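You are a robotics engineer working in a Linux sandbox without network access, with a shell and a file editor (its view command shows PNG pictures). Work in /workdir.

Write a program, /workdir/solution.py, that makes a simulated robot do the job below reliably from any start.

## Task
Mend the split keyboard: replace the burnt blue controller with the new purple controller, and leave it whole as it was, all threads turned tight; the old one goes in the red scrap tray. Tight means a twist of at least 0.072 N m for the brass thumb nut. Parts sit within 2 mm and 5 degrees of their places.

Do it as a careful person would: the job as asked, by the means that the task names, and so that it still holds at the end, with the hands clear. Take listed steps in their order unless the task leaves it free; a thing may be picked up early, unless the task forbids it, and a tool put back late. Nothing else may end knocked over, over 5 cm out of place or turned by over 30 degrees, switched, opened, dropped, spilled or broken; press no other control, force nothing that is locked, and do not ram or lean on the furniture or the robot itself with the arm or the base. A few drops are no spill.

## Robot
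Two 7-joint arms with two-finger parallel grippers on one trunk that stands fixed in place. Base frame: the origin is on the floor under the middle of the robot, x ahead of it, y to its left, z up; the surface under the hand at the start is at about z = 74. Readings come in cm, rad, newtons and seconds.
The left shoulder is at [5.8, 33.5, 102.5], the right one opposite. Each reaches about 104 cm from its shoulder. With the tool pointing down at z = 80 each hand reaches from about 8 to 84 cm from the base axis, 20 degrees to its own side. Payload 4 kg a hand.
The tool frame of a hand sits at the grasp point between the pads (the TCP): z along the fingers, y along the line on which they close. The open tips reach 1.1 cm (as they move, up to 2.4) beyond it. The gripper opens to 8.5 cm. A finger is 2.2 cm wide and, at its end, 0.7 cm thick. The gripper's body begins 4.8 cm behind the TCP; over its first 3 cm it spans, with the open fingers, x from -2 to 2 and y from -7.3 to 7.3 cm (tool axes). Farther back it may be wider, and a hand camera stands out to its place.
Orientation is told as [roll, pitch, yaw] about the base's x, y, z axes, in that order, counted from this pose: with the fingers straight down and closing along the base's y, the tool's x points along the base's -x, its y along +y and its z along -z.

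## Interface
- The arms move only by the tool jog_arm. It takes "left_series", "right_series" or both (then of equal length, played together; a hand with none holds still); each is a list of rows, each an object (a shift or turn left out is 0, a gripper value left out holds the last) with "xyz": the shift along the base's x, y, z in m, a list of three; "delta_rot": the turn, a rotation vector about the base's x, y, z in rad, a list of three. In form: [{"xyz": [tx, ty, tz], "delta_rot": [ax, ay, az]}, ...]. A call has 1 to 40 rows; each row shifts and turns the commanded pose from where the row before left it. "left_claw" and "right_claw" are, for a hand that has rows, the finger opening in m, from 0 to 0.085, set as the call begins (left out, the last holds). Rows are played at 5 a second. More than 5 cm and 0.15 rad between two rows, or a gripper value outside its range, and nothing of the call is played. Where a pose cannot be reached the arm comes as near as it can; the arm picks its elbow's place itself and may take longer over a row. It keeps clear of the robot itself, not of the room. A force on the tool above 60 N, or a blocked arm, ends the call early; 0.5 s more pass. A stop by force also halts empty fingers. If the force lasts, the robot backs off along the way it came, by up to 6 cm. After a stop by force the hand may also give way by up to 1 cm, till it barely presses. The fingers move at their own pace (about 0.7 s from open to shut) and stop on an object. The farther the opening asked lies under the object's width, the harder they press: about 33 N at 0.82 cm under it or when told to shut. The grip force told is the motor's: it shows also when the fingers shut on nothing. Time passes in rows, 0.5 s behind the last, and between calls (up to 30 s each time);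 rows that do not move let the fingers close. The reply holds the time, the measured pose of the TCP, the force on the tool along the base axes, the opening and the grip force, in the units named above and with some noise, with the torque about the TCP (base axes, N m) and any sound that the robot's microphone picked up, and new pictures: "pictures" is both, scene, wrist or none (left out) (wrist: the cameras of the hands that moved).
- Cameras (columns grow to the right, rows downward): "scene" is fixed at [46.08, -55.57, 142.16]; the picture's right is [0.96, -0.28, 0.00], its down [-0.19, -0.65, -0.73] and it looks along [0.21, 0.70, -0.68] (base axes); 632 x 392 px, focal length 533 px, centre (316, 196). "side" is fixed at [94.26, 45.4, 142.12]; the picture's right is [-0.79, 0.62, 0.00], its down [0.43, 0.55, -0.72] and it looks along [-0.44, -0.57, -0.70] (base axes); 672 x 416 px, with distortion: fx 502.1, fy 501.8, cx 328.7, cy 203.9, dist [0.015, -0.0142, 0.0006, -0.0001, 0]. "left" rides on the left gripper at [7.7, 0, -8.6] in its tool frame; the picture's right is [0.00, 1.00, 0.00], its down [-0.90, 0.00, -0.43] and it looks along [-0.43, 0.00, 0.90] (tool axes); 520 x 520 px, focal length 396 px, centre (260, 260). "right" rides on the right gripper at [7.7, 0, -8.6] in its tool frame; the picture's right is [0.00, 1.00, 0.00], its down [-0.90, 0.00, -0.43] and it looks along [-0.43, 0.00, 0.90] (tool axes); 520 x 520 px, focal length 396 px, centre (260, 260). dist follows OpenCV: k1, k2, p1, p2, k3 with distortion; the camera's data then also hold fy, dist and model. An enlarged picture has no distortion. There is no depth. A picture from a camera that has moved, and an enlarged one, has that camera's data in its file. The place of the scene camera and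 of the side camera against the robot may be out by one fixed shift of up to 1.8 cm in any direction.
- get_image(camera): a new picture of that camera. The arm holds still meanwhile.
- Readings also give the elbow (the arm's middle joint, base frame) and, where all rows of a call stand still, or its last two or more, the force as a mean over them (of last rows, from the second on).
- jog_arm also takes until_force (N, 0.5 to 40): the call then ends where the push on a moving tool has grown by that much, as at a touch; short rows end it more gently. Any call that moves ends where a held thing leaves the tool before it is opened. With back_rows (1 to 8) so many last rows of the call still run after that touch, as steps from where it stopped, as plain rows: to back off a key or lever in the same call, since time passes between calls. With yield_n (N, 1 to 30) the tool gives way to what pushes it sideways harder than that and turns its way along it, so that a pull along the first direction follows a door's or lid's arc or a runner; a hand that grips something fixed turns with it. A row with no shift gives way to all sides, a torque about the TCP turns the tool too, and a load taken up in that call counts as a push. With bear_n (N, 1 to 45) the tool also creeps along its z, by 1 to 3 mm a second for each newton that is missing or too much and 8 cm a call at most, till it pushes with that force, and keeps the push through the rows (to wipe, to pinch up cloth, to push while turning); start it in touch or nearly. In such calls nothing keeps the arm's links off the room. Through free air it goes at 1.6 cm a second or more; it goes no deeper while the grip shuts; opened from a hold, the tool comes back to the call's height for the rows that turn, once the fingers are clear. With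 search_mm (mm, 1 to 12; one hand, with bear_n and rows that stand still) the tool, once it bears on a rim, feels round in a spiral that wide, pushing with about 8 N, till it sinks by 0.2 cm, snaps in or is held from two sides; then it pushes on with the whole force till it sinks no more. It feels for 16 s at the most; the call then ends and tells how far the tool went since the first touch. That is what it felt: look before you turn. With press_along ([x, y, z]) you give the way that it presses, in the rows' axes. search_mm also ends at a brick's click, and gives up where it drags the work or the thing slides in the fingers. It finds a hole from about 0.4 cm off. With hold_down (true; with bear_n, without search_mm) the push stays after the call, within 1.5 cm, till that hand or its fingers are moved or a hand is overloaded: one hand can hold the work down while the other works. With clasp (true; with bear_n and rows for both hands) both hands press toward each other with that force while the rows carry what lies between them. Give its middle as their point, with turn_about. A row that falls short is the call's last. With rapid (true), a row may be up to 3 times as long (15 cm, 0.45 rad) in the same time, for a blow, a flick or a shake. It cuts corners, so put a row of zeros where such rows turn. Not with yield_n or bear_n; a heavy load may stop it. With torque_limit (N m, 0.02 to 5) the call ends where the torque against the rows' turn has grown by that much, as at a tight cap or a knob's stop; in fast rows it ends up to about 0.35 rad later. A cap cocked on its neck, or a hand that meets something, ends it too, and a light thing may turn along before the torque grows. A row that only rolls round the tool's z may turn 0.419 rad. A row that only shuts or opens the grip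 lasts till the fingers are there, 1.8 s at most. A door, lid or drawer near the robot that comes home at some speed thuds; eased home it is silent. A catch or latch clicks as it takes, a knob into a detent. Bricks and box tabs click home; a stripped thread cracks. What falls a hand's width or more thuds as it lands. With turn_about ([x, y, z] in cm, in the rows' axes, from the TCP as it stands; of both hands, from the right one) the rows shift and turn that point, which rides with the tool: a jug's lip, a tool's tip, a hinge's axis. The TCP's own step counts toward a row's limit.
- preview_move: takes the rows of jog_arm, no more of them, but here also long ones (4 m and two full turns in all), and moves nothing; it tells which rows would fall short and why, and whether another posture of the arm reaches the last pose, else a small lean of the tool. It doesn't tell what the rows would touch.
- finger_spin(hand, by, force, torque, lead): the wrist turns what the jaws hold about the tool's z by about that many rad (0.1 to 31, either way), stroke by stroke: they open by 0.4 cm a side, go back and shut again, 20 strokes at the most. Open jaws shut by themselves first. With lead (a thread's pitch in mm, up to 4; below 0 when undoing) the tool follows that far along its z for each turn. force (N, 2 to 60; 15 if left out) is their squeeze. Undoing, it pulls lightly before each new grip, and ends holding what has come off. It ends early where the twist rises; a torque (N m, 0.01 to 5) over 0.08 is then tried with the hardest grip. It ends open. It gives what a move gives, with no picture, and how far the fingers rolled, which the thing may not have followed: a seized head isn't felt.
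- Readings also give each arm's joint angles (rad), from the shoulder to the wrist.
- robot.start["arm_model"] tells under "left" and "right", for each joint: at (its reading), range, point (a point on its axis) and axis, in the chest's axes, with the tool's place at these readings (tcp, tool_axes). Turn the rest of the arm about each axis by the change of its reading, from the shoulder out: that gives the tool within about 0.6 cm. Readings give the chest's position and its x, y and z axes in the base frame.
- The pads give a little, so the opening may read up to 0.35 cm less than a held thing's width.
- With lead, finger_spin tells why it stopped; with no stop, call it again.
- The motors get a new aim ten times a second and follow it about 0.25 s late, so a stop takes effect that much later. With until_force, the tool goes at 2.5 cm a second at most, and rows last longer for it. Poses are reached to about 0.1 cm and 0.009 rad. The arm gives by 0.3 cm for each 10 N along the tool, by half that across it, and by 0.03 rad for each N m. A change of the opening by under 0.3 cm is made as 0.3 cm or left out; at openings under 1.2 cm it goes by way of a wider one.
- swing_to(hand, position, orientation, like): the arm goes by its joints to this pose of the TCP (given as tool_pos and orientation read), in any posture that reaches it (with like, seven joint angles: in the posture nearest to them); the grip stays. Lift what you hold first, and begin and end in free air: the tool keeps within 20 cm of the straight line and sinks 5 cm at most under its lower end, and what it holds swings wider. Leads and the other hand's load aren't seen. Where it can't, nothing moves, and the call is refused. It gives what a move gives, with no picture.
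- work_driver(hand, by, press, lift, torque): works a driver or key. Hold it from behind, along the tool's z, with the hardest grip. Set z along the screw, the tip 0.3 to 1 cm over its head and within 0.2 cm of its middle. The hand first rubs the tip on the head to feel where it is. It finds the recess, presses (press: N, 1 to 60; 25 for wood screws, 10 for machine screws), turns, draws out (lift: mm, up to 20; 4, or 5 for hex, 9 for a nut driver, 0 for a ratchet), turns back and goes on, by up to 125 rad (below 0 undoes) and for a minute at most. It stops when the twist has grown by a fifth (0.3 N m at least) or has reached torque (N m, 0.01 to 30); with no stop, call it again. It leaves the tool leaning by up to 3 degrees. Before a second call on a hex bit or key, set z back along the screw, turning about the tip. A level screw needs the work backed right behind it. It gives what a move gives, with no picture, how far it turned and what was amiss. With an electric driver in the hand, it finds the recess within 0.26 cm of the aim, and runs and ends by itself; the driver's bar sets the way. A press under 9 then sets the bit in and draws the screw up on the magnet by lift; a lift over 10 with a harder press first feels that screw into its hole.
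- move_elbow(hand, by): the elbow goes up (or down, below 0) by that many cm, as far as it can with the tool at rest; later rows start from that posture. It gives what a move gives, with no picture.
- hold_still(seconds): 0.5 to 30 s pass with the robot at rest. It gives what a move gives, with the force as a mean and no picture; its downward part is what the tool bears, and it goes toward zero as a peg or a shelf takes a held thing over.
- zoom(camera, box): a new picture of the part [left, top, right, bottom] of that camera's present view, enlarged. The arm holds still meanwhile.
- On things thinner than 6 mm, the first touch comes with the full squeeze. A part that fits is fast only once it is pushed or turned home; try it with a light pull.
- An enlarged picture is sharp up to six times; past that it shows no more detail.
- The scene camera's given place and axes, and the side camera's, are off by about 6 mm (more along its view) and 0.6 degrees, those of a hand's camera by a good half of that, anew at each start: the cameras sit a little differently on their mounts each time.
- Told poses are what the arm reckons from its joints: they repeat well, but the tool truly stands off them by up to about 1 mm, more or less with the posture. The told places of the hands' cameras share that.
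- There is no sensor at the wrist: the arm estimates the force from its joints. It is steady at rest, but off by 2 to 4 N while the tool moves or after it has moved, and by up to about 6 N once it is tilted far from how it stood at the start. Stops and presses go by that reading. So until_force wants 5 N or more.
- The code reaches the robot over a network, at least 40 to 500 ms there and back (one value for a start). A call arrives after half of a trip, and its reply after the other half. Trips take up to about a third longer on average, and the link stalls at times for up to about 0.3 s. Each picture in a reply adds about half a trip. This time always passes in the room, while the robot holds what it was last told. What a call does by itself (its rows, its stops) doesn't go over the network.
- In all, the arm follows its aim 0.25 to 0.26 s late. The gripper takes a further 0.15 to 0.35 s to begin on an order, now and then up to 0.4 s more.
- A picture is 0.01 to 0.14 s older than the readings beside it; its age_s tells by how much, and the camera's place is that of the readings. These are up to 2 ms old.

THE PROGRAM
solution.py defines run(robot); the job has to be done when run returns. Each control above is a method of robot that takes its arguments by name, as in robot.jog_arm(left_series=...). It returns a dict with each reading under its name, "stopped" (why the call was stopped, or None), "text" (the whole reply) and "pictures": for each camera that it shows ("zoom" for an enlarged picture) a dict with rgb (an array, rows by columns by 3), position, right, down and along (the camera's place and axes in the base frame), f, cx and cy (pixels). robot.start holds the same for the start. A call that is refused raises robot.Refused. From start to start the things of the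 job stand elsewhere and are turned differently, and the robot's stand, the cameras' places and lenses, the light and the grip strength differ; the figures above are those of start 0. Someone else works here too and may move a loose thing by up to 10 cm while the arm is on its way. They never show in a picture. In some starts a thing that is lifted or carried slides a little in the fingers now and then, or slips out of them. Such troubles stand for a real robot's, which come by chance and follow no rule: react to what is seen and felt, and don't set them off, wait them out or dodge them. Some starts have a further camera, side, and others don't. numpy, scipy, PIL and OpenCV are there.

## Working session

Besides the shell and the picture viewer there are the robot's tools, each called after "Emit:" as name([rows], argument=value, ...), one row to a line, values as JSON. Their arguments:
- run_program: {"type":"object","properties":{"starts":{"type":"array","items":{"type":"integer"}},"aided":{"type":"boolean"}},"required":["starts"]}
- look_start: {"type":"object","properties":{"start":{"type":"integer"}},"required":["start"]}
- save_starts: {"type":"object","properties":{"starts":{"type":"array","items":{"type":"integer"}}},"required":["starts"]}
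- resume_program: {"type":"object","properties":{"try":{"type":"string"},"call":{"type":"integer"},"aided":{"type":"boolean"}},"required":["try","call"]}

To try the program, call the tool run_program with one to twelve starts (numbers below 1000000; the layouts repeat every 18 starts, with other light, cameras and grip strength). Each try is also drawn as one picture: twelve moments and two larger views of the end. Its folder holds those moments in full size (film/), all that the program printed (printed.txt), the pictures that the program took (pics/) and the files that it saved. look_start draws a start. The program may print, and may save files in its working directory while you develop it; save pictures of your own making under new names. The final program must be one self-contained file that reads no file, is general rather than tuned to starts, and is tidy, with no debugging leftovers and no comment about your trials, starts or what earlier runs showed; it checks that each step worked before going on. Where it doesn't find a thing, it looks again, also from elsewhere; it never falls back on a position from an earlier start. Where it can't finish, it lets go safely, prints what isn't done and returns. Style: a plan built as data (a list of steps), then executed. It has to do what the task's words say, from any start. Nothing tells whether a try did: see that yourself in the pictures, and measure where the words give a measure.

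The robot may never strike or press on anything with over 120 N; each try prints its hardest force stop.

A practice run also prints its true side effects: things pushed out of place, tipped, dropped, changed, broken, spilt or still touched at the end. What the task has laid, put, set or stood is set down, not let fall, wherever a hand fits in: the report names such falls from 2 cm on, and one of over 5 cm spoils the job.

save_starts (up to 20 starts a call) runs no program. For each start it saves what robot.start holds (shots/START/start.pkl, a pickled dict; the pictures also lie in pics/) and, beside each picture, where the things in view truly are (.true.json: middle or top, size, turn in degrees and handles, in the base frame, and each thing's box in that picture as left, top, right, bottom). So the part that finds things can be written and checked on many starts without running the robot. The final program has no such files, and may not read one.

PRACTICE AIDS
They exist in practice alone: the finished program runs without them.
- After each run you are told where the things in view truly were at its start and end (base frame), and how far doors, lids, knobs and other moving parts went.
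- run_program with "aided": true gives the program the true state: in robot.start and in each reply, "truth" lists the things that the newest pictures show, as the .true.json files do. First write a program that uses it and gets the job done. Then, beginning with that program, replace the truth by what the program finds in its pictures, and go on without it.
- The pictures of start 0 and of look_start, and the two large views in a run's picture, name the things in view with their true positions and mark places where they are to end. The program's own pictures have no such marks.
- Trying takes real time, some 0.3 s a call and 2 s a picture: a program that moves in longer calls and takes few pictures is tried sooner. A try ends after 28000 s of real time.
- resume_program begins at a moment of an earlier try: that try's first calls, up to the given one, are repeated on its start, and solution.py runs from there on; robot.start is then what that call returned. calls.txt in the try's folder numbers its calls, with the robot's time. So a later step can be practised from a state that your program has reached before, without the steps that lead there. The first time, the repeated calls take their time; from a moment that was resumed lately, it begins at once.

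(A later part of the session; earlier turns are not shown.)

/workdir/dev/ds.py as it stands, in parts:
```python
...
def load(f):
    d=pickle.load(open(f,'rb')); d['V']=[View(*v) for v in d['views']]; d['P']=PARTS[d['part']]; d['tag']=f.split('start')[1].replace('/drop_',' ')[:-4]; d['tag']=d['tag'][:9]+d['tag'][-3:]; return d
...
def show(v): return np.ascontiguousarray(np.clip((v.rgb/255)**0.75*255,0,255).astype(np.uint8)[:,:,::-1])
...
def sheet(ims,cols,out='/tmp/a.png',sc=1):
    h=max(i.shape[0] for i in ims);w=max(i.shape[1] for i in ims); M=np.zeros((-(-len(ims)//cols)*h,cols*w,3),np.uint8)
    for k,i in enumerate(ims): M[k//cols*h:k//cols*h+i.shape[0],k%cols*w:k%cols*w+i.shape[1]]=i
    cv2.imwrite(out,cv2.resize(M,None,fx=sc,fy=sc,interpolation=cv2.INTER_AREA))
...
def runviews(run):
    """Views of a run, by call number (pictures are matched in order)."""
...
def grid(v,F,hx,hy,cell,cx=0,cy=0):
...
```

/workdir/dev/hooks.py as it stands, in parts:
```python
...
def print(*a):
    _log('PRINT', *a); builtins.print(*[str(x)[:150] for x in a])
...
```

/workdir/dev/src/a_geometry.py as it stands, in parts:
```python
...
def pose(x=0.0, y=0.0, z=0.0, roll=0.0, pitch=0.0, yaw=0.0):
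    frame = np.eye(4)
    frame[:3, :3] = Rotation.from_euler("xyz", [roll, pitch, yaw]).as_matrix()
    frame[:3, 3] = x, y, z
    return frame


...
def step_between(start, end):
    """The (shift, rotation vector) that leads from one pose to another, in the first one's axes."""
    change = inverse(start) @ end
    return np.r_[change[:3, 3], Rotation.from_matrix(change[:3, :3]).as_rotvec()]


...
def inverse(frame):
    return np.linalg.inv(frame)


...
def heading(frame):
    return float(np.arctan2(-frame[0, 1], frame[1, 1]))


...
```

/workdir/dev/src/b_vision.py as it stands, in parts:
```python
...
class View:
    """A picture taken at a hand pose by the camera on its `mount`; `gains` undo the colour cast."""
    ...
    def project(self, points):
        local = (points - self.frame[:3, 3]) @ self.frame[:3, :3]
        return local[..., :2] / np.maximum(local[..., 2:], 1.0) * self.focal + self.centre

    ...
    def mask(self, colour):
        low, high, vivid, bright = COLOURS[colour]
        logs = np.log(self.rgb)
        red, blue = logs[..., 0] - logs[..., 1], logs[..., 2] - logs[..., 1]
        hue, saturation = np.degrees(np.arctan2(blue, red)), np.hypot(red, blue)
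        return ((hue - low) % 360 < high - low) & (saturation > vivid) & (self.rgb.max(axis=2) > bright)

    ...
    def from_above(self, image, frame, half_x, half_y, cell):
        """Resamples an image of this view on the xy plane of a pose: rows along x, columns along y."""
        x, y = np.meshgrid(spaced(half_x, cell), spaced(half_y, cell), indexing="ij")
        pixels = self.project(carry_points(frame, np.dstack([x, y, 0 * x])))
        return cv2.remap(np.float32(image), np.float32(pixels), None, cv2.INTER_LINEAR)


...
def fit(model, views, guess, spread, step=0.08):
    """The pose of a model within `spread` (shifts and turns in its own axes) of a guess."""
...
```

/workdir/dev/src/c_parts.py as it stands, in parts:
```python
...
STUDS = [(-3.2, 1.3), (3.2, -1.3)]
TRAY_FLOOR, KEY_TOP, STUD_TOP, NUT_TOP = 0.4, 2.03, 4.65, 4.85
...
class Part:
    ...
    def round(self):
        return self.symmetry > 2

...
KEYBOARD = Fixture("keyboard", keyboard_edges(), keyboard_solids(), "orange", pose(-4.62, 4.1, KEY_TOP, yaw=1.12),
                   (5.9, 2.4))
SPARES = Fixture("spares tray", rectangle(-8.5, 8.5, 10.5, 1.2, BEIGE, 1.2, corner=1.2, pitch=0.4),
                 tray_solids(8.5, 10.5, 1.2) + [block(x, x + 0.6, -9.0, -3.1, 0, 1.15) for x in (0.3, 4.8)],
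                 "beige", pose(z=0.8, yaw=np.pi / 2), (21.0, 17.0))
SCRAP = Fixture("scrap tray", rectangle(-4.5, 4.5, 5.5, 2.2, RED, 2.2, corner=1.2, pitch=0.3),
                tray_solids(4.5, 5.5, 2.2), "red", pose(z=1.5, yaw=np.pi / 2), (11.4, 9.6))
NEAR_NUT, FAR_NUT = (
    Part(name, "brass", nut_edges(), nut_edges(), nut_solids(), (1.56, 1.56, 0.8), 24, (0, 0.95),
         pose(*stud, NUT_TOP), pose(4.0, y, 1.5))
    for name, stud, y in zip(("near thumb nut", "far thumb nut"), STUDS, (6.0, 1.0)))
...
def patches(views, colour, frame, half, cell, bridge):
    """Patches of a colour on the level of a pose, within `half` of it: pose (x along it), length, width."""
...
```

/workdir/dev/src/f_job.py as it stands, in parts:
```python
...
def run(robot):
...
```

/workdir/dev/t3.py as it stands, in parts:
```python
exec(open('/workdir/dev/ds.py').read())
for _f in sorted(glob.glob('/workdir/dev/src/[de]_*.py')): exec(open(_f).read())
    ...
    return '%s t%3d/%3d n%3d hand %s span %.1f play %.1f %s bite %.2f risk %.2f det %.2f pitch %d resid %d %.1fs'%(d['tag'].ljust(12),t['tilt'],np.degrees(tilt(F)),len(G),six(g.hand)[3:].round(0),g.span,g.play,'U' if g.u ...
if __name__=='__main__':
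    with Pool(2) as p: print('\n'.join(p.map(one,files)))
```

View /tmp/a.png

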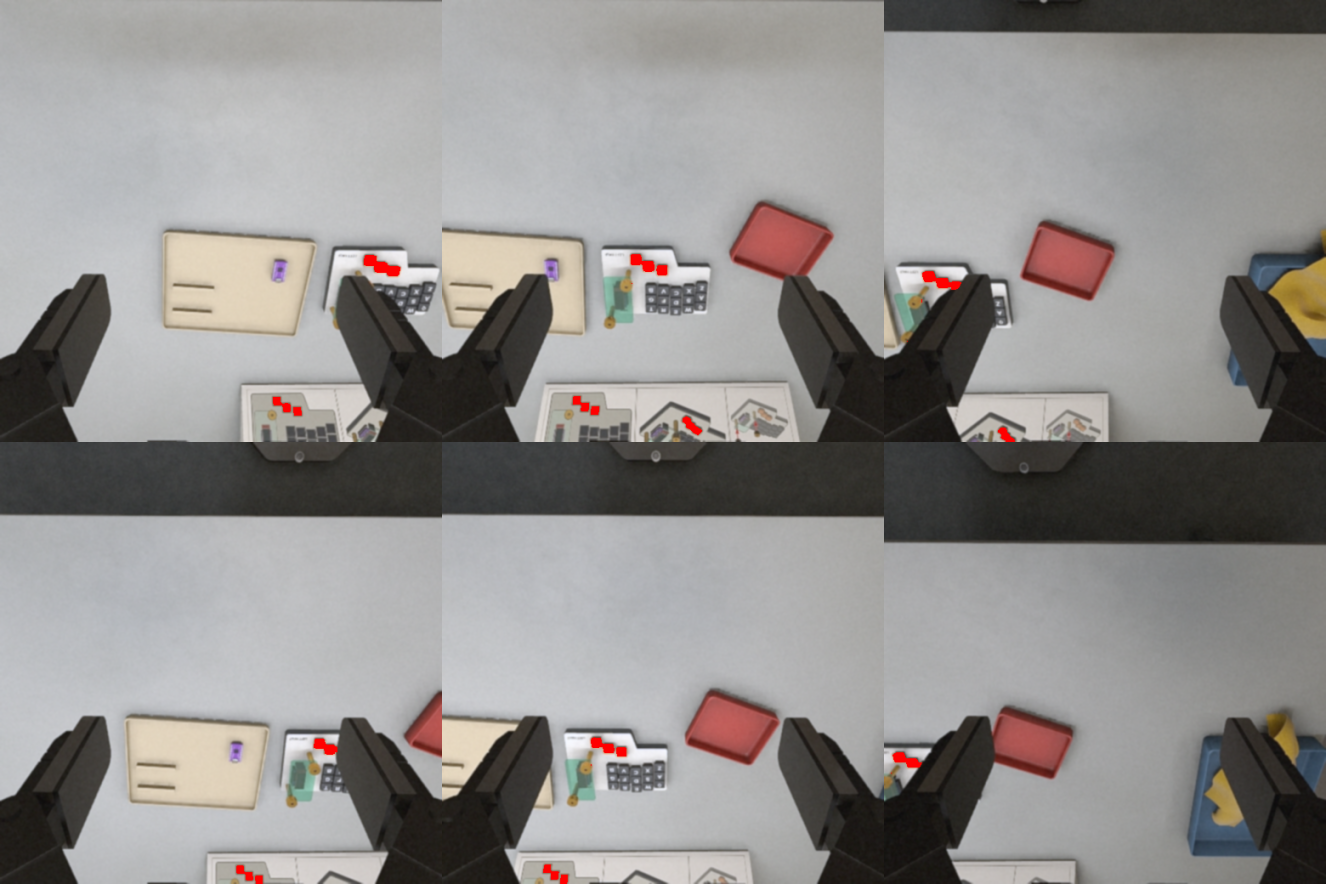

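```bash
cd /workdir && cat > dev/t4.py <<'E'
exec(open('/workdir/dev/ds.py').read())
from multiprocessing import Pool
runs=[r.split('/')[-2] for r in sorted(glob.glob('/workdir/runs/0[23]*/views.pkl'))]
def load3(run,calls=(3,5,7)):
    c='/tmp/survey_%s_%d.pkl'%(run,calls[0])
    if os.path.exists(c): return pickle.load(open(c,'rb'))
    try:
        rv=runviews(run); V=[rv[c]() for c in calls]
    except Exception as e: return None
    grey=np.median(np.vstack([v.rgb[:300].reshape(-1,3) for v in V]),axis=0)
    for v in V: v.rgb*=grey.mean()/grey
    pickle.dump(V,open(c,'wb')); return V
def one(run):
    V=load3(run)
    if V is None or abs(V[0].hand[2,3]-106)>1: return None
    out=run[1:3]+'_'+run[9:]
    for fx in (KEYBOARD,SPARES,SCRAP):
        out+=' |'
        for place,l,w in patches(V,fx.colour,pose(60,0,74+fx.patch[2,3]),55,.15,.6):
            if l>0.6*fx.patch_size[0] and w>0.5*fx.patch_size[1] and place[0,3]<86:
                ok=np.allclose((l,w),fx.patch_size,rtol=0.15,atol=0.8)
                G=[place@pose(yaw=t)@inverse(fx.patch) for t in (0,np.pi)]
                S=[fit(fx.edges,V,g,(.9,.9,0,0,0,.15),step=.3)[1] for g in G if fx is KEYBOARD or abs(heading(g))<=np.pi/2] if ok else []
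                out+=' (%d,%d) %.1fx%.1f %s'%(place[0,3],place[1,3],l,w,np.round(S,2) if ok else 'SIZE')
    return out
if __name__=='__main__':
    with Pool(2) as p: print('\n'.join(x for x in p.map(one,runs) if x))
E
time python dev/t4.py
```

```text
21_0 | (60,-1) 6.6x2.5 [0.69 0.44] | (67,-25) 21.7x18.2 [0.79] | (60,17) 11.6x10.4 [0.72]
21_15 | (60,-6) 5.9x2.4 [0.96 0.57] | (66,43) 15.7x9.2 SIZE (63,-34) 21.4x17.7 [0.95] | (61,15) 11.7x10.1 [0.88]
21_3 | (84,-13) 6.7x2.9 [0.37 0.39] (55,0) 6.3x2.3 [0.94 0.49] | (61,-24) 21.5x17.5 [0.94] | (61,19) 11.6x10.3 [0.73]
21_5 | (60,-1) 7.0x2.3 [0.68 0.41] | (65,-29) 21.4x17.4 [0.62] | (58,18) 12.1x9.6 [0.52]
22_1 | (65,-6) 6.1x2.5 [0.7  0.47] | (70,45) 15.8x8.5 SIZE (70,-25) 23.1x17.4 [0.79] | (62,11) 11.8x10.0 [0.62]
22_10 | (60,3) 5.9x2.3 [0.98 0.53] | (65,-20) 21.6x17.8 [0.91] | (62,21) 11.6x10.4 [0.79]
22_11 | (85,-12) 7.2x3.0 [0.32 0.36] (55,3) 5.8x2.1 [0.99 0.51] | (59,-17) 22.0x17.9 [0.81] | (60,22) 11.8x10.1 [0.86]
22_12 | (81,-9) 4.0x2.0 SIZE (79,-26) 5.7x2.3 [0.45 0.39] (50,-5) 6.4x2.5 [0.84 0.5 ] | (54,-30) 21.3x17.3 [0.89] | (50,17) 11.5x9.7 [0.71]
22_13 | (84,0) 5.5x4.5 SIZE (80,-16) 7.2x2.9 [0.33 0.36] (50,0) 6.0x2.3 [0.88 0.46] | (57,-21) 22.1x17.7 [0.89] | (51,17) 11.5x9.8 [0.88]
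22_14 | (60,-6) 6.4x2.5 [0.92 0.47] | (65,43) 16.0x9.6 SIZE (66,-33) 21.4x17.7 [0.73] | (67,11) 12.1x10.1 [0.82]
22_16 | (83,-2) 6.1x3.4 [0.26 0.2 ] (55,4) 5.9x2.4 [0.99 0.49] | (59,-20) 22.0x18.1 [0.74] | (56,23) 11.5x10.2 [0.85]
22_17 | (82,11) 6.3x3.5 [0.31 0.26] (76,-6) 5.7x2.1 [0.28 0.26] (49,4) 5.8x2.4 [0.95 0.46] | (57,-18) 21.6x17.6 [0.68] | (56,26) 12.1x9.5 [0.65]
22_2 | (81,9) 6.3x3.9 SIZE (76,-8) 5.6x2.4 [0.27 0.3 ] (50,3) 5.9x2.3 [0.99 0.5 ] | (57,-17) 21.4x17.5 [0.85] | (54,27) 12.1x9.8 [0.98]
22_6 | (82,-8) 6.5x2.5 [0.36 0.36] (55,0) 6.4x2.7 [0.76 0.46] | (62,-24) 21.6x17.3 [0.81] | (60,18) 12.3x9.8 [0.7]
22_8 | (84,-13) 7.4x2.8 [0.33 0.34] (55,-5) 6.3x2.6 [0.68 0.36] | (59,-26) 21.6x17.8 [0.8] | (54,13) 12.0x10.1 [0.88]
22_9 | (85,-9) 7.5x2.7 [0.29 0.31] (60,4) 5.7x2.2 [0.99 0.48] | (67,-21) 21.8x17.9 [0.84] | (60,24) 11.5x10.2 [0.86]
23_18 | (60,-1) 6.2x2.2 [0.77 0.47] | (67,-25) 21.7x17.9 [0.88] | (60,17) 11.9x10.3 [0.76]
23_19 | (65,-6) 6.3x2.4 [0.67 0.43] | (69,-24) 23.0x17.5 [0.69] | (62,11) 11.8x10.0 [0.61]
23_20 | (82,8) 6.3x3.9 SIZE (77,-9) 5.6x2.4 [0.28 0.3 ] (50,3) 5.8x2.4 [1.   0.46] | (57,-18) 21.5x17.7 [0.9] | (55,27) 12.0x9.9 [0.88]
23_21 | (83,-14) 6.6x2.8 [0.41 0.4 ] (55,-1) 6.4x2.6 [0.83 0.49] | (61,-25) 21.3x17.3 [0.71] | (61,18) 11.6x10.1 [0.64]
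23_23 | (59,0) 6.5x2.5 [0.81 0.55] | (64,-28) 21.3x17.3 [0.67] | (58,19) 12.1x9.7 [0.87]
23_24 | (82,-9) 5.6x2.3 [0.31 0.31] (55,-1) 6.0x2.2 [0.97 0.51] | (61,-25) 21.6x17.7 [0.95] | (59,17) 12.1x9.8 [0.76]
23_25 | (83,-7) 6.2x3.2 [0.32 0.39] (60,8) 5.9x2.3 [0.99 0.55] | (62,-17) 21.6x17.6 [0.85] | (64,32) 12.5x10.1 [0.75]
23_26 | (82,-13) 6.8x2.7 [0.38 0.4 ] (55,-5) 6.5x2.6 [0.73 0.45] | (59,-26) 21.4x17.3 [0.67] | (53,13) 11.6x9.6 [0.61]
23_28 | (60,4) 5.7x2.3 [1.  0.5] | (65,-20) 21.6x17.9 [0.9] | (62,21) 11.7x10.2 [0.74]
23_29 | (56,4) 5.9x2.3 [0.98 0.5 ] | (59,-17) 22.1x18.0 [0.84] | (61,23) 11.8x10.2 [0.86]
23_30 | (81,-9) 4.1x1.9 SIZE (79,-26) 5.6x2.3 [0.42 0.3 ] (50,-6) 6.5x2.4 [0.87 0.48] | (54,-30) 21.4x17.3 [0.92] | (50,17) 11.5x9.8 [0.84]
23_31 | (84,0) 5.5x4.0 SIZE (80,-16) 6.3x2.8 [0.44 0.38] (50,-1) 6.5x2.2 [0.8  0.46] | (57,-21) 21.3x17.5 [0.94] | (51,16) 11.7x9.6 [0.76]
24_32 | (60,-6) 6.0x2.2 [0.95 0.57] | (65,43) 16.2x9.7 SIZE (66,-33) 21.6x17.6 [0.79] | (67,11) 12.0x10.2 [0.77]
24_33 | (60,-6) 6.0x2.4 [0.82 0.52] | (65,44) 15.3x8.6 SIZE (63,-34) 21.6x18.0 [0.89] | (60,15) 12.0x10.2 [0.86]
24_34 | (82,-2) 6.2x3.3 [0.27 0.2 ] (55,4) 5.9x2.1 [0.99 0.52] | (58,-20) 21.7x17.8 [0.89] | (56,23) 11.5x10.2 [0.85]
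24_35 | (83,10) 6.0x3.7 SIZE (77,-7) 5.7x2.2 [0.25 0.27] (50,3) 5.9x2.2 [0.98 0.46] | (58,-19) 21.8x17.6 [0.77] | (56,25) 12.3x9.5 [0.74]
24_36 | (60,0) 6.0x2.3 [0.89 0.57] | (66,-25) 21.9x18.0 [0.79] | (60,18) 11.8x10.3 [0.95]
24_37 | (65,-6) 6.1x2.2 [0.69 0.44] | (70,-26) 22.0x18.1 [0.88] | (62,11) 12.0x10.1 [0.88]
24_38 | (82,8) 6.3x3.9 SIZE (76,-9) 5.5x2.4 [0.3  0.31] (50,3) 5.9x2.2 [0.99 0.47] | (57,-17) 21.5x17.5 [0.98] | (55,27) 11.9x9.8 [0.8]
24_39 | (85,-13) 6.9x3.0 [0.36 0.43] (55,-1) 6.1x2.3 [0.98 0.51] | (61,-25) 21.4x17.8 [0.97] | (61,19) 11.7x10.4 [0.98]
24_40 | (83,-13) 7.0x2.7 [0.38 0.41] (55,0) 5.9x2.3 [0.91 0.39] | (61,-28) 21.6x17.7 [0.9] | (60,22) 11.8x10.0 [0.85]
24_41 | (60,0) 5.9x2.3 [0.83 0.52] | (65,-29) 21.5x17.8 [0.92] | (58,19) 12.4x9.9 [0.86]
24_42 | (83,-8) 7.7x3.1 SIZE (55,-1) 6.2x2.4 [0.67 0.43] | (62,-25) 22.0x18.0 [0.92] | (60,18) 12.5x10.0 [0.64]
24_43 | (83,-6) 6.5x2.4 [0.37 0.36] (60,9) 6.1x2.5 [0.96 0.51] | (62,-16) 21.7x17.5 [0.69] | (64,32) 12.4x10.1 [0.59]
28_0 | (60,-1) 6.6x2.6 [0.75 0.44] | (67,-25) 21.7x18.2 [0.76] | (60,17) 11.6x10.4 [0.72]
28_1 | (65,-6) 6.1x2.4 [0.7  0.47] | (70,45) 15.6x8.6 SIZE (70,-25) 23.1x17.4 [0.75] | (62,11) 11.8x10.0 [0.64]
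29_2 | (81,9) 6.1x3.9 SIZE (76,-8) 5.7x2.4 [0.31 0.3 ] (50,3) 6.0x2.3 [0.99 0.52] | (57,-17) 21.4x17.4 [0.91] | (54,27) 12.0x9.8 [0.98]
29_3 | (84,-13) 6.6x2.8 [0.38 0.38] (55,0) 6.3x2.3 [0.94 0.5 ] | (61,-24) 21.4x17.5 [0.95] | (61,19) 11.6x10.2 [0.74]
29_4 | (83,-13) 6.5x2.9 [0.5  0.51] (55,-1) 6.9x2.4 [0.69 0.47] | (62,-28) 21.3x17.3 [0.53] | (61,22) 12.3x9.8 [0.6]
29_5 | (60,-1) 7.1x2.4 [0.67 0.42] | (65,-29) 21.5x17.4 [0.59] | (58,18) 12.1x9.7 [0.52]
29_6 | (82,-8) 6.4x2.5 [0.37 0.36] (55,0) 6.3x2.7 [0.79 0.47] | (62,-24) 21.6x17.3 [0.87] | (60,18) 12.3x9.7 [0.76]
29_7 | (83,-6) 6.1x2.2 [0.25 0.3 ] (60,9) 5.9x2.3 [0.76 0.45] | (62,-16) 21.8x17.9 [0.54] | (63,32) 12.4x9.9 [0.51]
30_44 | (84,-12) 7.3x3.3 [0.34 0.34] (55,-5) 6.2x2.6 [0.81 0.44] | (60,-26) 21.6x18.1 [1.] | (54,13) 12.0x10.0 [0.93]
30_45 | (85,-9) 7.8x2.7 SIZE (60,4) 5.9x2.5 [0.99 0.5 ] | (66,-20) 21.7x17.8 [0.86] | (60,24) 11.7x10.4 [0.86]
30_46 | (60,4) 5.9x2.3 [0.99 0.47] | (65,-20) 21.5x17.7 [0.8] | (62,21) 11.7x10.1 [0.91]
30_47 | (84,-13) 6.6x2.6 [0.35 0.36] (55,3) 5.9x2.2 [0.99 0.46] | (58,-18) 21.4x17.6 [0.82] | (60,22) 12.0x9.9 [0.83]
30_48 | (80,-8) 4.2x3.0 SIZE (79,-26) 5.6x2.4 [0.42 0.32] (50,-5) 6.1x2.3 [0.98 0.46] | (54,-30) 21.5x17.5 [1.] | (50,17) 11.4x9.8 [0.97]
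30_49 | (84,0) 5.4x3.8 SIZE (79,-17) 6.2x2.7 [0.47 0.4 ] (50,-1) 6.7x2.4 [0.72 0.45] | (58,-22) 21.5x17.3 [0.61] | (51,16) 11.7x9.5 [0.69]
30_50 | (60,-5) 6.3x2.4 [0.86 0.55] | (67,-32) 21.7x17.6 [0.75] | (68,12) 12.5x10.4 [0.75]
30_51 | (60,-6) 6.1x2.4 [0.96 0.56] | (66,43) 16.6x10.2 SIZE (63,-34) 21.4x17.8 [0.95] | (61,15) 11.6x10.1 [0.78]
30_52 | (82,-3) 6.1x2.9 [0.39 0.34] (55,3) 6.2x2.4 [0.76 0.44] | (58,-20) 21.7x17.3 [0.5] | (56,23) 11.7x10.1 [0.76]
30_53 | (83,10) 6.5x3.8 SIZE (76,-6) 5.8x2.2 [0.26 0.25] (50,4) 5.8x2.1 [0.99 0.49] | (57,-19) 21.7x17.6 [0.91] | (56,25) 12.1x9.6 [0.76]
30_54 | (60,-1) 6.2x2.4 [0.92 0.55] | (67,-26) 21.5x17.7 [0.89] | (60,17) 11.5x10.2 [0.72]
30_55 | (65,-6) 6.2x2.9 [0.69 0.44] | (70,-22) 27.2x17.5 SIZE | (62,11) 11.9x10.1 [0.72]
real	0m51.232s
user	1m29.580s
sys	0m7.603s
```

```bash
cd /workdir && cat > /tmp/s1.py <<'E'
__name__='m'
exec(open('/workdir/dev/t4.py').read())
ims=[]
for run in ('030_start55','028_start1','029_start7','030_start52'):
    V=load3(run); F=pose(65,-10,74.8)
    m=np.max([v.from_above(v.mask('beige'),F,22,35,.15) for v in V],axis=0)
    ims.append(np.uint8(np.dstack([m]*3)*255)); ims.append(grid(V[0],F,22,35,.15)*0+np.ascontiguousarray(np.clip((V[1].from_above(V[1].rgb,F,22,35,.15)/255)**.75*255,0,255).astype(np.uint8)[:,:,::-1]))
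sheet(ims,2)
E
python /tmp/s1.py
```

```text
(no output)
```

View /tmp/a.png

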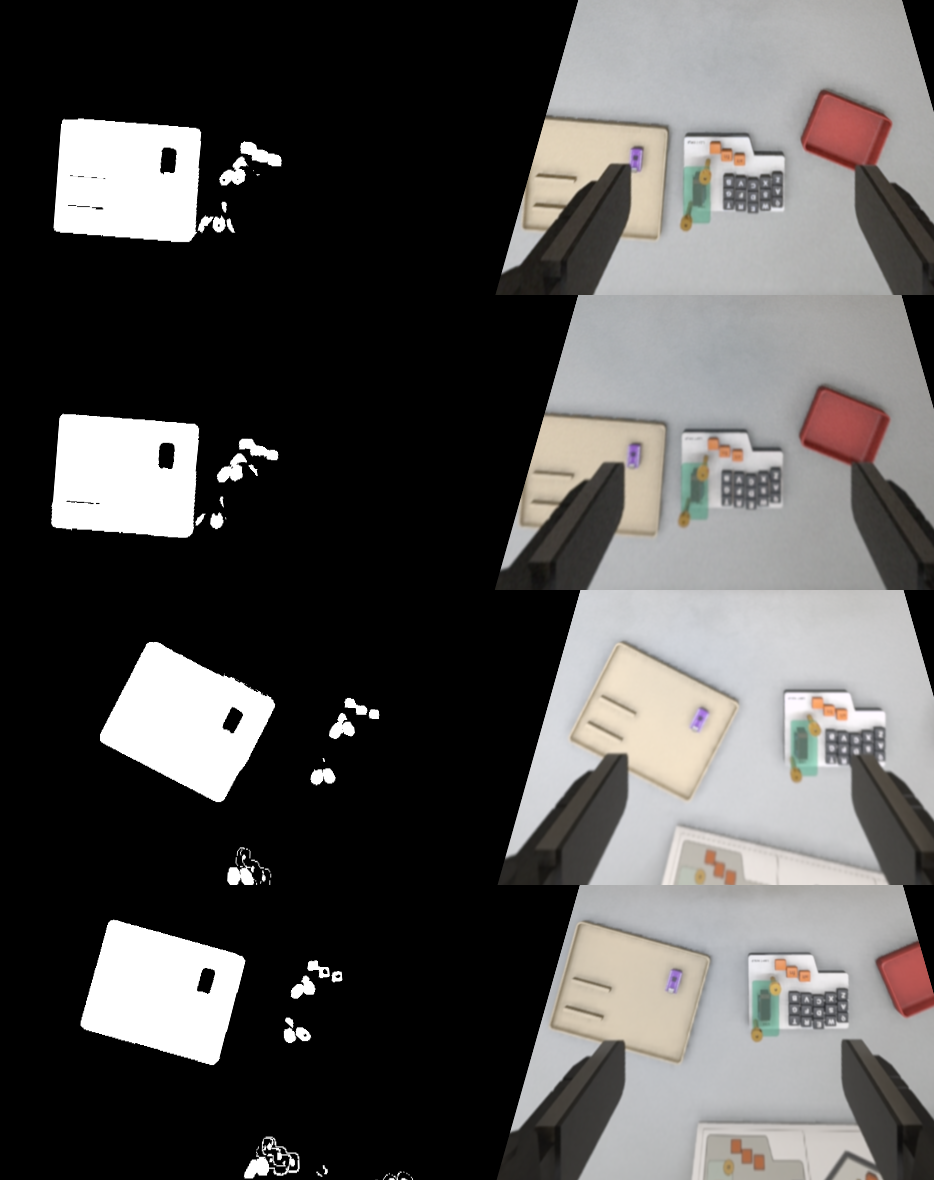

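```bash
cd /workdir && cat > /tmp/s1.py <<'E'
__name__='m'
exec(open('/workdir/dev/t4.py').read())
def one(a):
    run,calls=a
    V=load3(run,calls)
    if V is None or abs(V[0].hand[2,3]-106)>1: return None
    out=run[1:3]+'_'+run[9:]; fx=KEYBOARD
    for place,l,w in patches(V,fx.colour,pose(60,0,74+fx.patch[2,3]),55,.15,.6):
        if np.allclose((l,w),fx.patch_size,rtol=0.15,atol=0.8):
            G=[place@pose(yaw=t)@inverse(fx.patch) for t in (0,np.pi)]
            out+=' (%d,%d)'%(place[0,3],place[1,3])
            R=[fit(fx.edges,V,g,(.9,.9,.3,0,0,.15),step=.3) for g in G]
            out+=' '+' '.join('%.2f z%+.1f'%(s,T[2,3]-74) for T,s in R)
    return out
with Pool(2) as p: print('\n'.join(x for x in p.map(one,[(r,(3,5,7)) for r in runs[-26:]]+[('030_start55',(9,11,13))]) if x))
E
python /tmp/s1.py; sed -n 1,40p runs/030_start50/log.txt | cut -c1-200
```

```text
   0.0 #0 == move the left arm aside
   0.0 #1 == find the keyboard and the trays
  13.0 #7 == calibrate the hand camera
  26.4 #11    push 6 0.100 -> True pos [62.11  -8.05  81.34   0.     0.    -0.573] F [-1.0, -1.2, 0.6] gap 0.0/22.7 []
  27.6 #12    lift 2.000 -> None pos [62.09  -8.05  83.29   0.115 -0.115 -0.573] F [-1.4, -0.3, -0.5] gap 0.0/22.3 []
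  47.0 #24    fit 12 calibrate share 0.27 d [-0.937  0.457  0.    -0.    -0.    -0.   ]
  47.0 #24    fit 13 calibrate share 0.24 d [ 0.053 -0.567 -0.     0.     0.    -0.   ]
  47.0 #24    fit 14 calibrate share 0.37 d [-0.004  0.656  0.     0.     0.    -0.   ]
  47.0 #24    fit 15 calibrate share 0.16 d [ 0.576 -0.852 -0.     0.    -0.     0.   ]
  47.0 #24    fit 16 calibrate share 0.37 d [ 0.134  0.603  0.    -0.     0.    -0.   ]
  47.0 #24    fit 17 calibrate share 0.21 d [-0.833 -0.56  -0.    -0.    -0.     0.   ]
  47.0 #24 PRINT calibrate the hand camera: the thumb nuts don't show clearly
  47.0 #24 == freeing the hand
  52.1 #27    lift 3.000 -> None pos [  64.2    -12.      87.55     0.       0.    -178.591] F [0.0, -0.3, -1.2] gap 8.53/0.0 []
  52.1 #27 == calibrate the hand camera
  66.7 #31    push 6 0.100 -> True pos [62.03  -8.15  81.34   0.     0.    -0.115] F [-1.1, -1.5, 0.7] gap 0.0/16.8 []
  68.1 #32    lift 2.000 -> None pos [62.15  -8.16  83.37   0.     0.    -0.115] F [-0.8, -0.2, 0.0] gap 0.0/17.3 []
  87.4 #44    fit 25 calibrate share 0.27 d [-0.405 -0.295 -0.     0.     0.     0.   ]
  87.4 #44    fit 26 calibrate share 0.29 d [ 0.34  -0.569  0.    -0.     0.    -0.   ]
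  87.4 #44    fit 27 calibrate share 0.42 d [-0.017  0.791  0.     0.     0.    -0.   ]
  87.4 #44    calibrate -> (array([ 65.273, -10.246,  74.09 ,   0.   ,   0.   ,  -0.011]), array([-0.475, -0.31 ,  0.363, -0.181, -0.126,  0.087]), array([ 0.088, -0.097, -0.   ]))
  96.1 #46 == take off the near thumb nut
  99.0 #48    update keyboard -> {'keyboa': [65.279, -10.238, -0.046], 'spares': [67.159, -32.953, 15.031], 'scrap ': [68.304, 12.512, -34.166]}
  99.0 #49    fit 43 sight share 0.90 d [-0.043 -0.021 -0.117 -0.003  0.002 -0.   ]
  99.0 #49    look_at_seat near thumb nut -> [-3.199  1.281  4.805 -0.184  0.099 -0.   ]
  99.0 #49    rise_over_seat near thumb nut -> -0.045
  99.0 #49    rise_over_seat near thumb nut -> -0.045
  99.0 #49 reach_for near thumb nut hand [62.1 -8.9 80.6  0.   0.   0. ] grip [ 0.   0.  -1.4  0.   0.   0. ] span 1.6 play 1.15 usual True bite 0.95 risk 0.00 detour 0.00
 107.9 #55    push -> False pos [62.08  -8.96  80.62   0.344 -0.172  0.115] F [-0.6, 0.0, 0.3] gap 2.73/0.0 []
 198.0 #70    strokes near thumb nut 0.420 -> None pos [62.09  -8.93  80.61  -0.115 -0.229 -0.286] F [-0.6, -0.4, -0.2] gap 2.47/0.1 []
 199.1 #71    lift 0.210 -> None pos [62.09  -8.93  80.85  -0.115 -0.229 -0.286] F [-0.6, -0.9, -0.4] gap 2.47/0.1 []
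 199.1 #72    STOP finger_spin it has come off its thread and is still held
 218.6 #72    spin -> it has come off its thread and is still held pos [61.99  -9.01  81.3   -0.115 -0.172 29.794] F [-2.1, -0.7, -1.1] gap 1.56/27.5 ['fingers rolled: -3.665']
 220.2 #73    close_on -> None pos [61.99  -9.01  81.29  -0.115 -0.115 29.794] F [-2.1, -0.7, -1.2] gap 1.56/28.0 []
 222.3 #74    push -> False pos [62.04  -9.02  82.56  -0.115 -0.172 29.794] F [-1.2, -0.9, -0.6] gap 1.56/27.9 []
 225.9 #76    fit 44 update share 0.86 d [-0.586 -0.555 -0.     0.     0.    -0.003]
 225.9 #76    update spares tray -> {'keyboa': [65.279, -10.238, -0.046], 'spares': [66.737, -33.641, 14.87], 'scrap ': [68.304, 12.512, -34.166]}
 225.9 #76 set_down [ 69.063 -26.816  77.04    0.      0.     14.87 ]
 231.3 #78    push 6 0.100 -> True pos [ 69.13  -26.75   77.01    0.115   0.115  15.011] F [0.3, -0.3, 0.3] gap 1.56/27.7 []
 235.0 #80    let_go -> (array([ 69.13 , -26.77 ,  79.02 ,   0.115,   0.115,  15.011]), [-0.243, 1.199, -0.939, 1.021, 0.895, 1.288, 2.85])Traceback (most recent call last):
  File "/tmp/s1.py", line 15, in <module>
    with Pool(2) as p: print('\n'.join(x for x in p.map(one,[(r,(3,5,7)) for r in runs[-26:]]+[('030_start55',(9,11,13))]) if x))
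                                                  ~~~~~^^^^^^^^^^^^^^^^^^^^^^^^^^^^^^^^^^^^^^^^^^^^^^^^^^^^^^^^^^^^^^^^^^^
    return self._map_async(func, iterable, mapstar, chunksize).get()
           ~~~~~~~~~~~~~~~~~~~~~~~~~~~~~~~~~~~~~~~~~~~~~~~~~~~~~~~^^
    raise self._value
    put(task)
    ~~~^^^^^^
    self._send_bytes(_ForkingPickler.dumps(obj))
                     ~~~~~~~~~~~~~~~~~~~~~^^^^^
    cls(buf, protocol).dump(obj)
    ~~~~~~~~~~~~~~~~~~~~~~~^^^^^
_pickle.PicklingError: Can't pickle <function one at 0x7f6070b937e0>: import of module 'm' failed
```

```bash
cd /workdir && sed -i "s/^__name__='m'$//" /tmp/s1.py && sed -i "s/^if __name__=='__main__':/if sys.argv[0].endswith('t4.py'):/" dev/t4.py && python /tmp/s1.py; python - <<'E'
exec(open('/workdir/dev/ds.py').read())
from PIL import Image
vs=[v for v in pickle.load(open('runs/030_start50/views.pkl','rb')) if v['call'] in (24,)]
js=[(f,json.load(open(f))) for f in sorted(glob.glob('runs/030_start50/pics/*zoom*.json')) if 'true' not in f][:6]
K=pose(65.3,-9.35,74.09); ims=[]
for v,(f,j) in zip(vs,js):
    V=View(dict(j,rgb=np.array(Image.open(f[:-5]+'.png').convert('RGB'))),v['hand'],v['mount'],v['gains']); im=show(V)
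    for s in STUDS:
        t=time.time(); T,sh=fit(NEAR_NUT.edges,[V],K@pose(*s,NUT_TOP),(1.8,1.8,0,0,0,0),step=0.12); print(step_between(K@pose(*s,NUT_TOP),T)[:2],round(sh,2),round(time.time()-t,2),end=' | ')
        cv2.circle(im,tuple(np.int32(V.project(T[:3,3]))),4,(0,0,255),-1)
    print(); ims.append(im)
sheet(ims,3,sc=0.6)
E
```

```text
24_39 (85,-13) 0.36 z-0.1 0.45 z+0.1 (55,-1) 0.98 z+0.0 0.53 z-0.0
24_40 (83,-13) 0.37 z-0.1 0.43 z+0.2 (55,0) 0.94 z+0.2 0.42 z+0.3
24_41 (60,0) 0.91 z+0.2 0.55 z+0.2
24_42 (89,7) 0.35 z+0.0 0.28 z-0.0 (88,10) 0.35 z-0.2 0.30 z+0.1 (55,-1) 0.98 z+0.7 0.47 z+0.4
24_43 (83,-6) 0.36 z-0.0 0.37 z-0.3 (60,9) 0.99 z-0.4 0.55 z-0.3
28_0 (60,-1) 0.76 z-0.1 0.44 z+0.0
28_1 (94,-17) 0.35 z-0.0 0.36 z+0.1 (65,-6) 0.80 z-0.3 0.54 z-0.3
29_2 (76,-8) 0.29 z-0.1 0.31 z-0.1 (50,3) 0.99 z-0.2 0.53 z-0.1
29_3 (84,-13) 0.39 z+0.2 0.42 z+0.3 (55,0) 0.98 z-0.2 0.53 z-0.3
29_4 (83,-13) 0.50 z+0.1 0.50 z+0.0 (55,-1) 0.96 z-0.7 0.50 z-0.4
29_5 (91,-6) 0.42 z+0.2 0.33 z+0.2 (60,-1) 0.77 z-0.5 0.44 z-0.5
29_6 (82,-8) 0.37 z+0.1 0.36 z+0.1 (55,0) 0.97 z-0.3 0.50 z-0.2
29_7 (83,-6) 0.25 z-0.1 0.29 z-0.1 (60,9) 0.99 z-0.5 0.56 z-0.4
30_44 (89,2) 0.32 z+0.0 0.22 z+0.0 (89,5) 0.27 z-0.2 0.20 z-0.1 (84,-12) 0.33 z-0.2 0.36 z+0.3 (55,-5) 0.97 z+0.4 0.50 z+0.2
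30_45 (60,4) 0.99 z+0.0 0.50 z+0.0
30_46 (90,-4) 0.37 z+0.2 0.40 z+0.3 (60,4) 1.00 z-0.2 0.51 z-0.2
30_47 (84,-13) 0.35 z+0.1 0.38 z+0.2 (55,3) 0.99 z-0.1 0.47 z-0.2
30_48 (79,-26) 0.41 z+0.0 0.33 z+0.1 (50,-5) 0.98 z+0.1 0.46 z+0.1
30_49 (79,-17) 0.47 z-0.0 0.39 z+0.0 (50,-1) 0.97 z-0.6 0.49 z-0.3
30_50 (60,-5) 0.97 z+0.3 0.58 z+0.2
30_51 (87,-12) 0.35 z-0.3 0.33 z+0.4 (60,-6) 0.96 z-0.0 0.55 z-0.1
30_52 (87,15) 0.40 z-0.0 0.31 z+0.3 (82,-3) 0.40 z+0.1 0.31 z+0.1 (55,3) 0.99 z-0.6 0.50 z-0.5
30_53 (76,-6) 0.26 z-0.1 0.25 z+0.2 (50,4) 0.99 z+0.0 0.49 z-0.0
30_54 (88,-17) 0.38 z+0.0 0.41 z+0.2 (60,-1) 0.92 z-0.0 0.56 z-0.0
30_55 (94,-16) 0.45 z-0.1 0.50 z+0.3 (65,-6) 0.80 z-0.4 0.51 z-0.3
30_55 (94,-17) 0.66 z+0.1 0.47 z-0.1 (64,-6) 0.70 z-0.4 0.48 z-0.3
[ 0.18 -0.28] 0.82 0.08 | [ 0.4  -0.36] 0.85 0.07 | 
[ 0.18 -0.44] 0.97 0.08 | [ 0.32 -0.48] 0.97 0.08 | 
[ 0.15 -0.46] 0.75 0.08 | [ 0.36 -0.54] 0.9 0.08 | 
[-0.43 -1.52] 0.84 0.08 | [-0.23 -1.59] 0.78 0.08 | 
[-0.37 -1.37] 0.91 0.08 | [-0.24 -1.4 ] 0.88 0.07 | 
[-0.4  -1.36] 0.73 0.08 | [-0.24 -1.42] 0.76 0.08 | 
```

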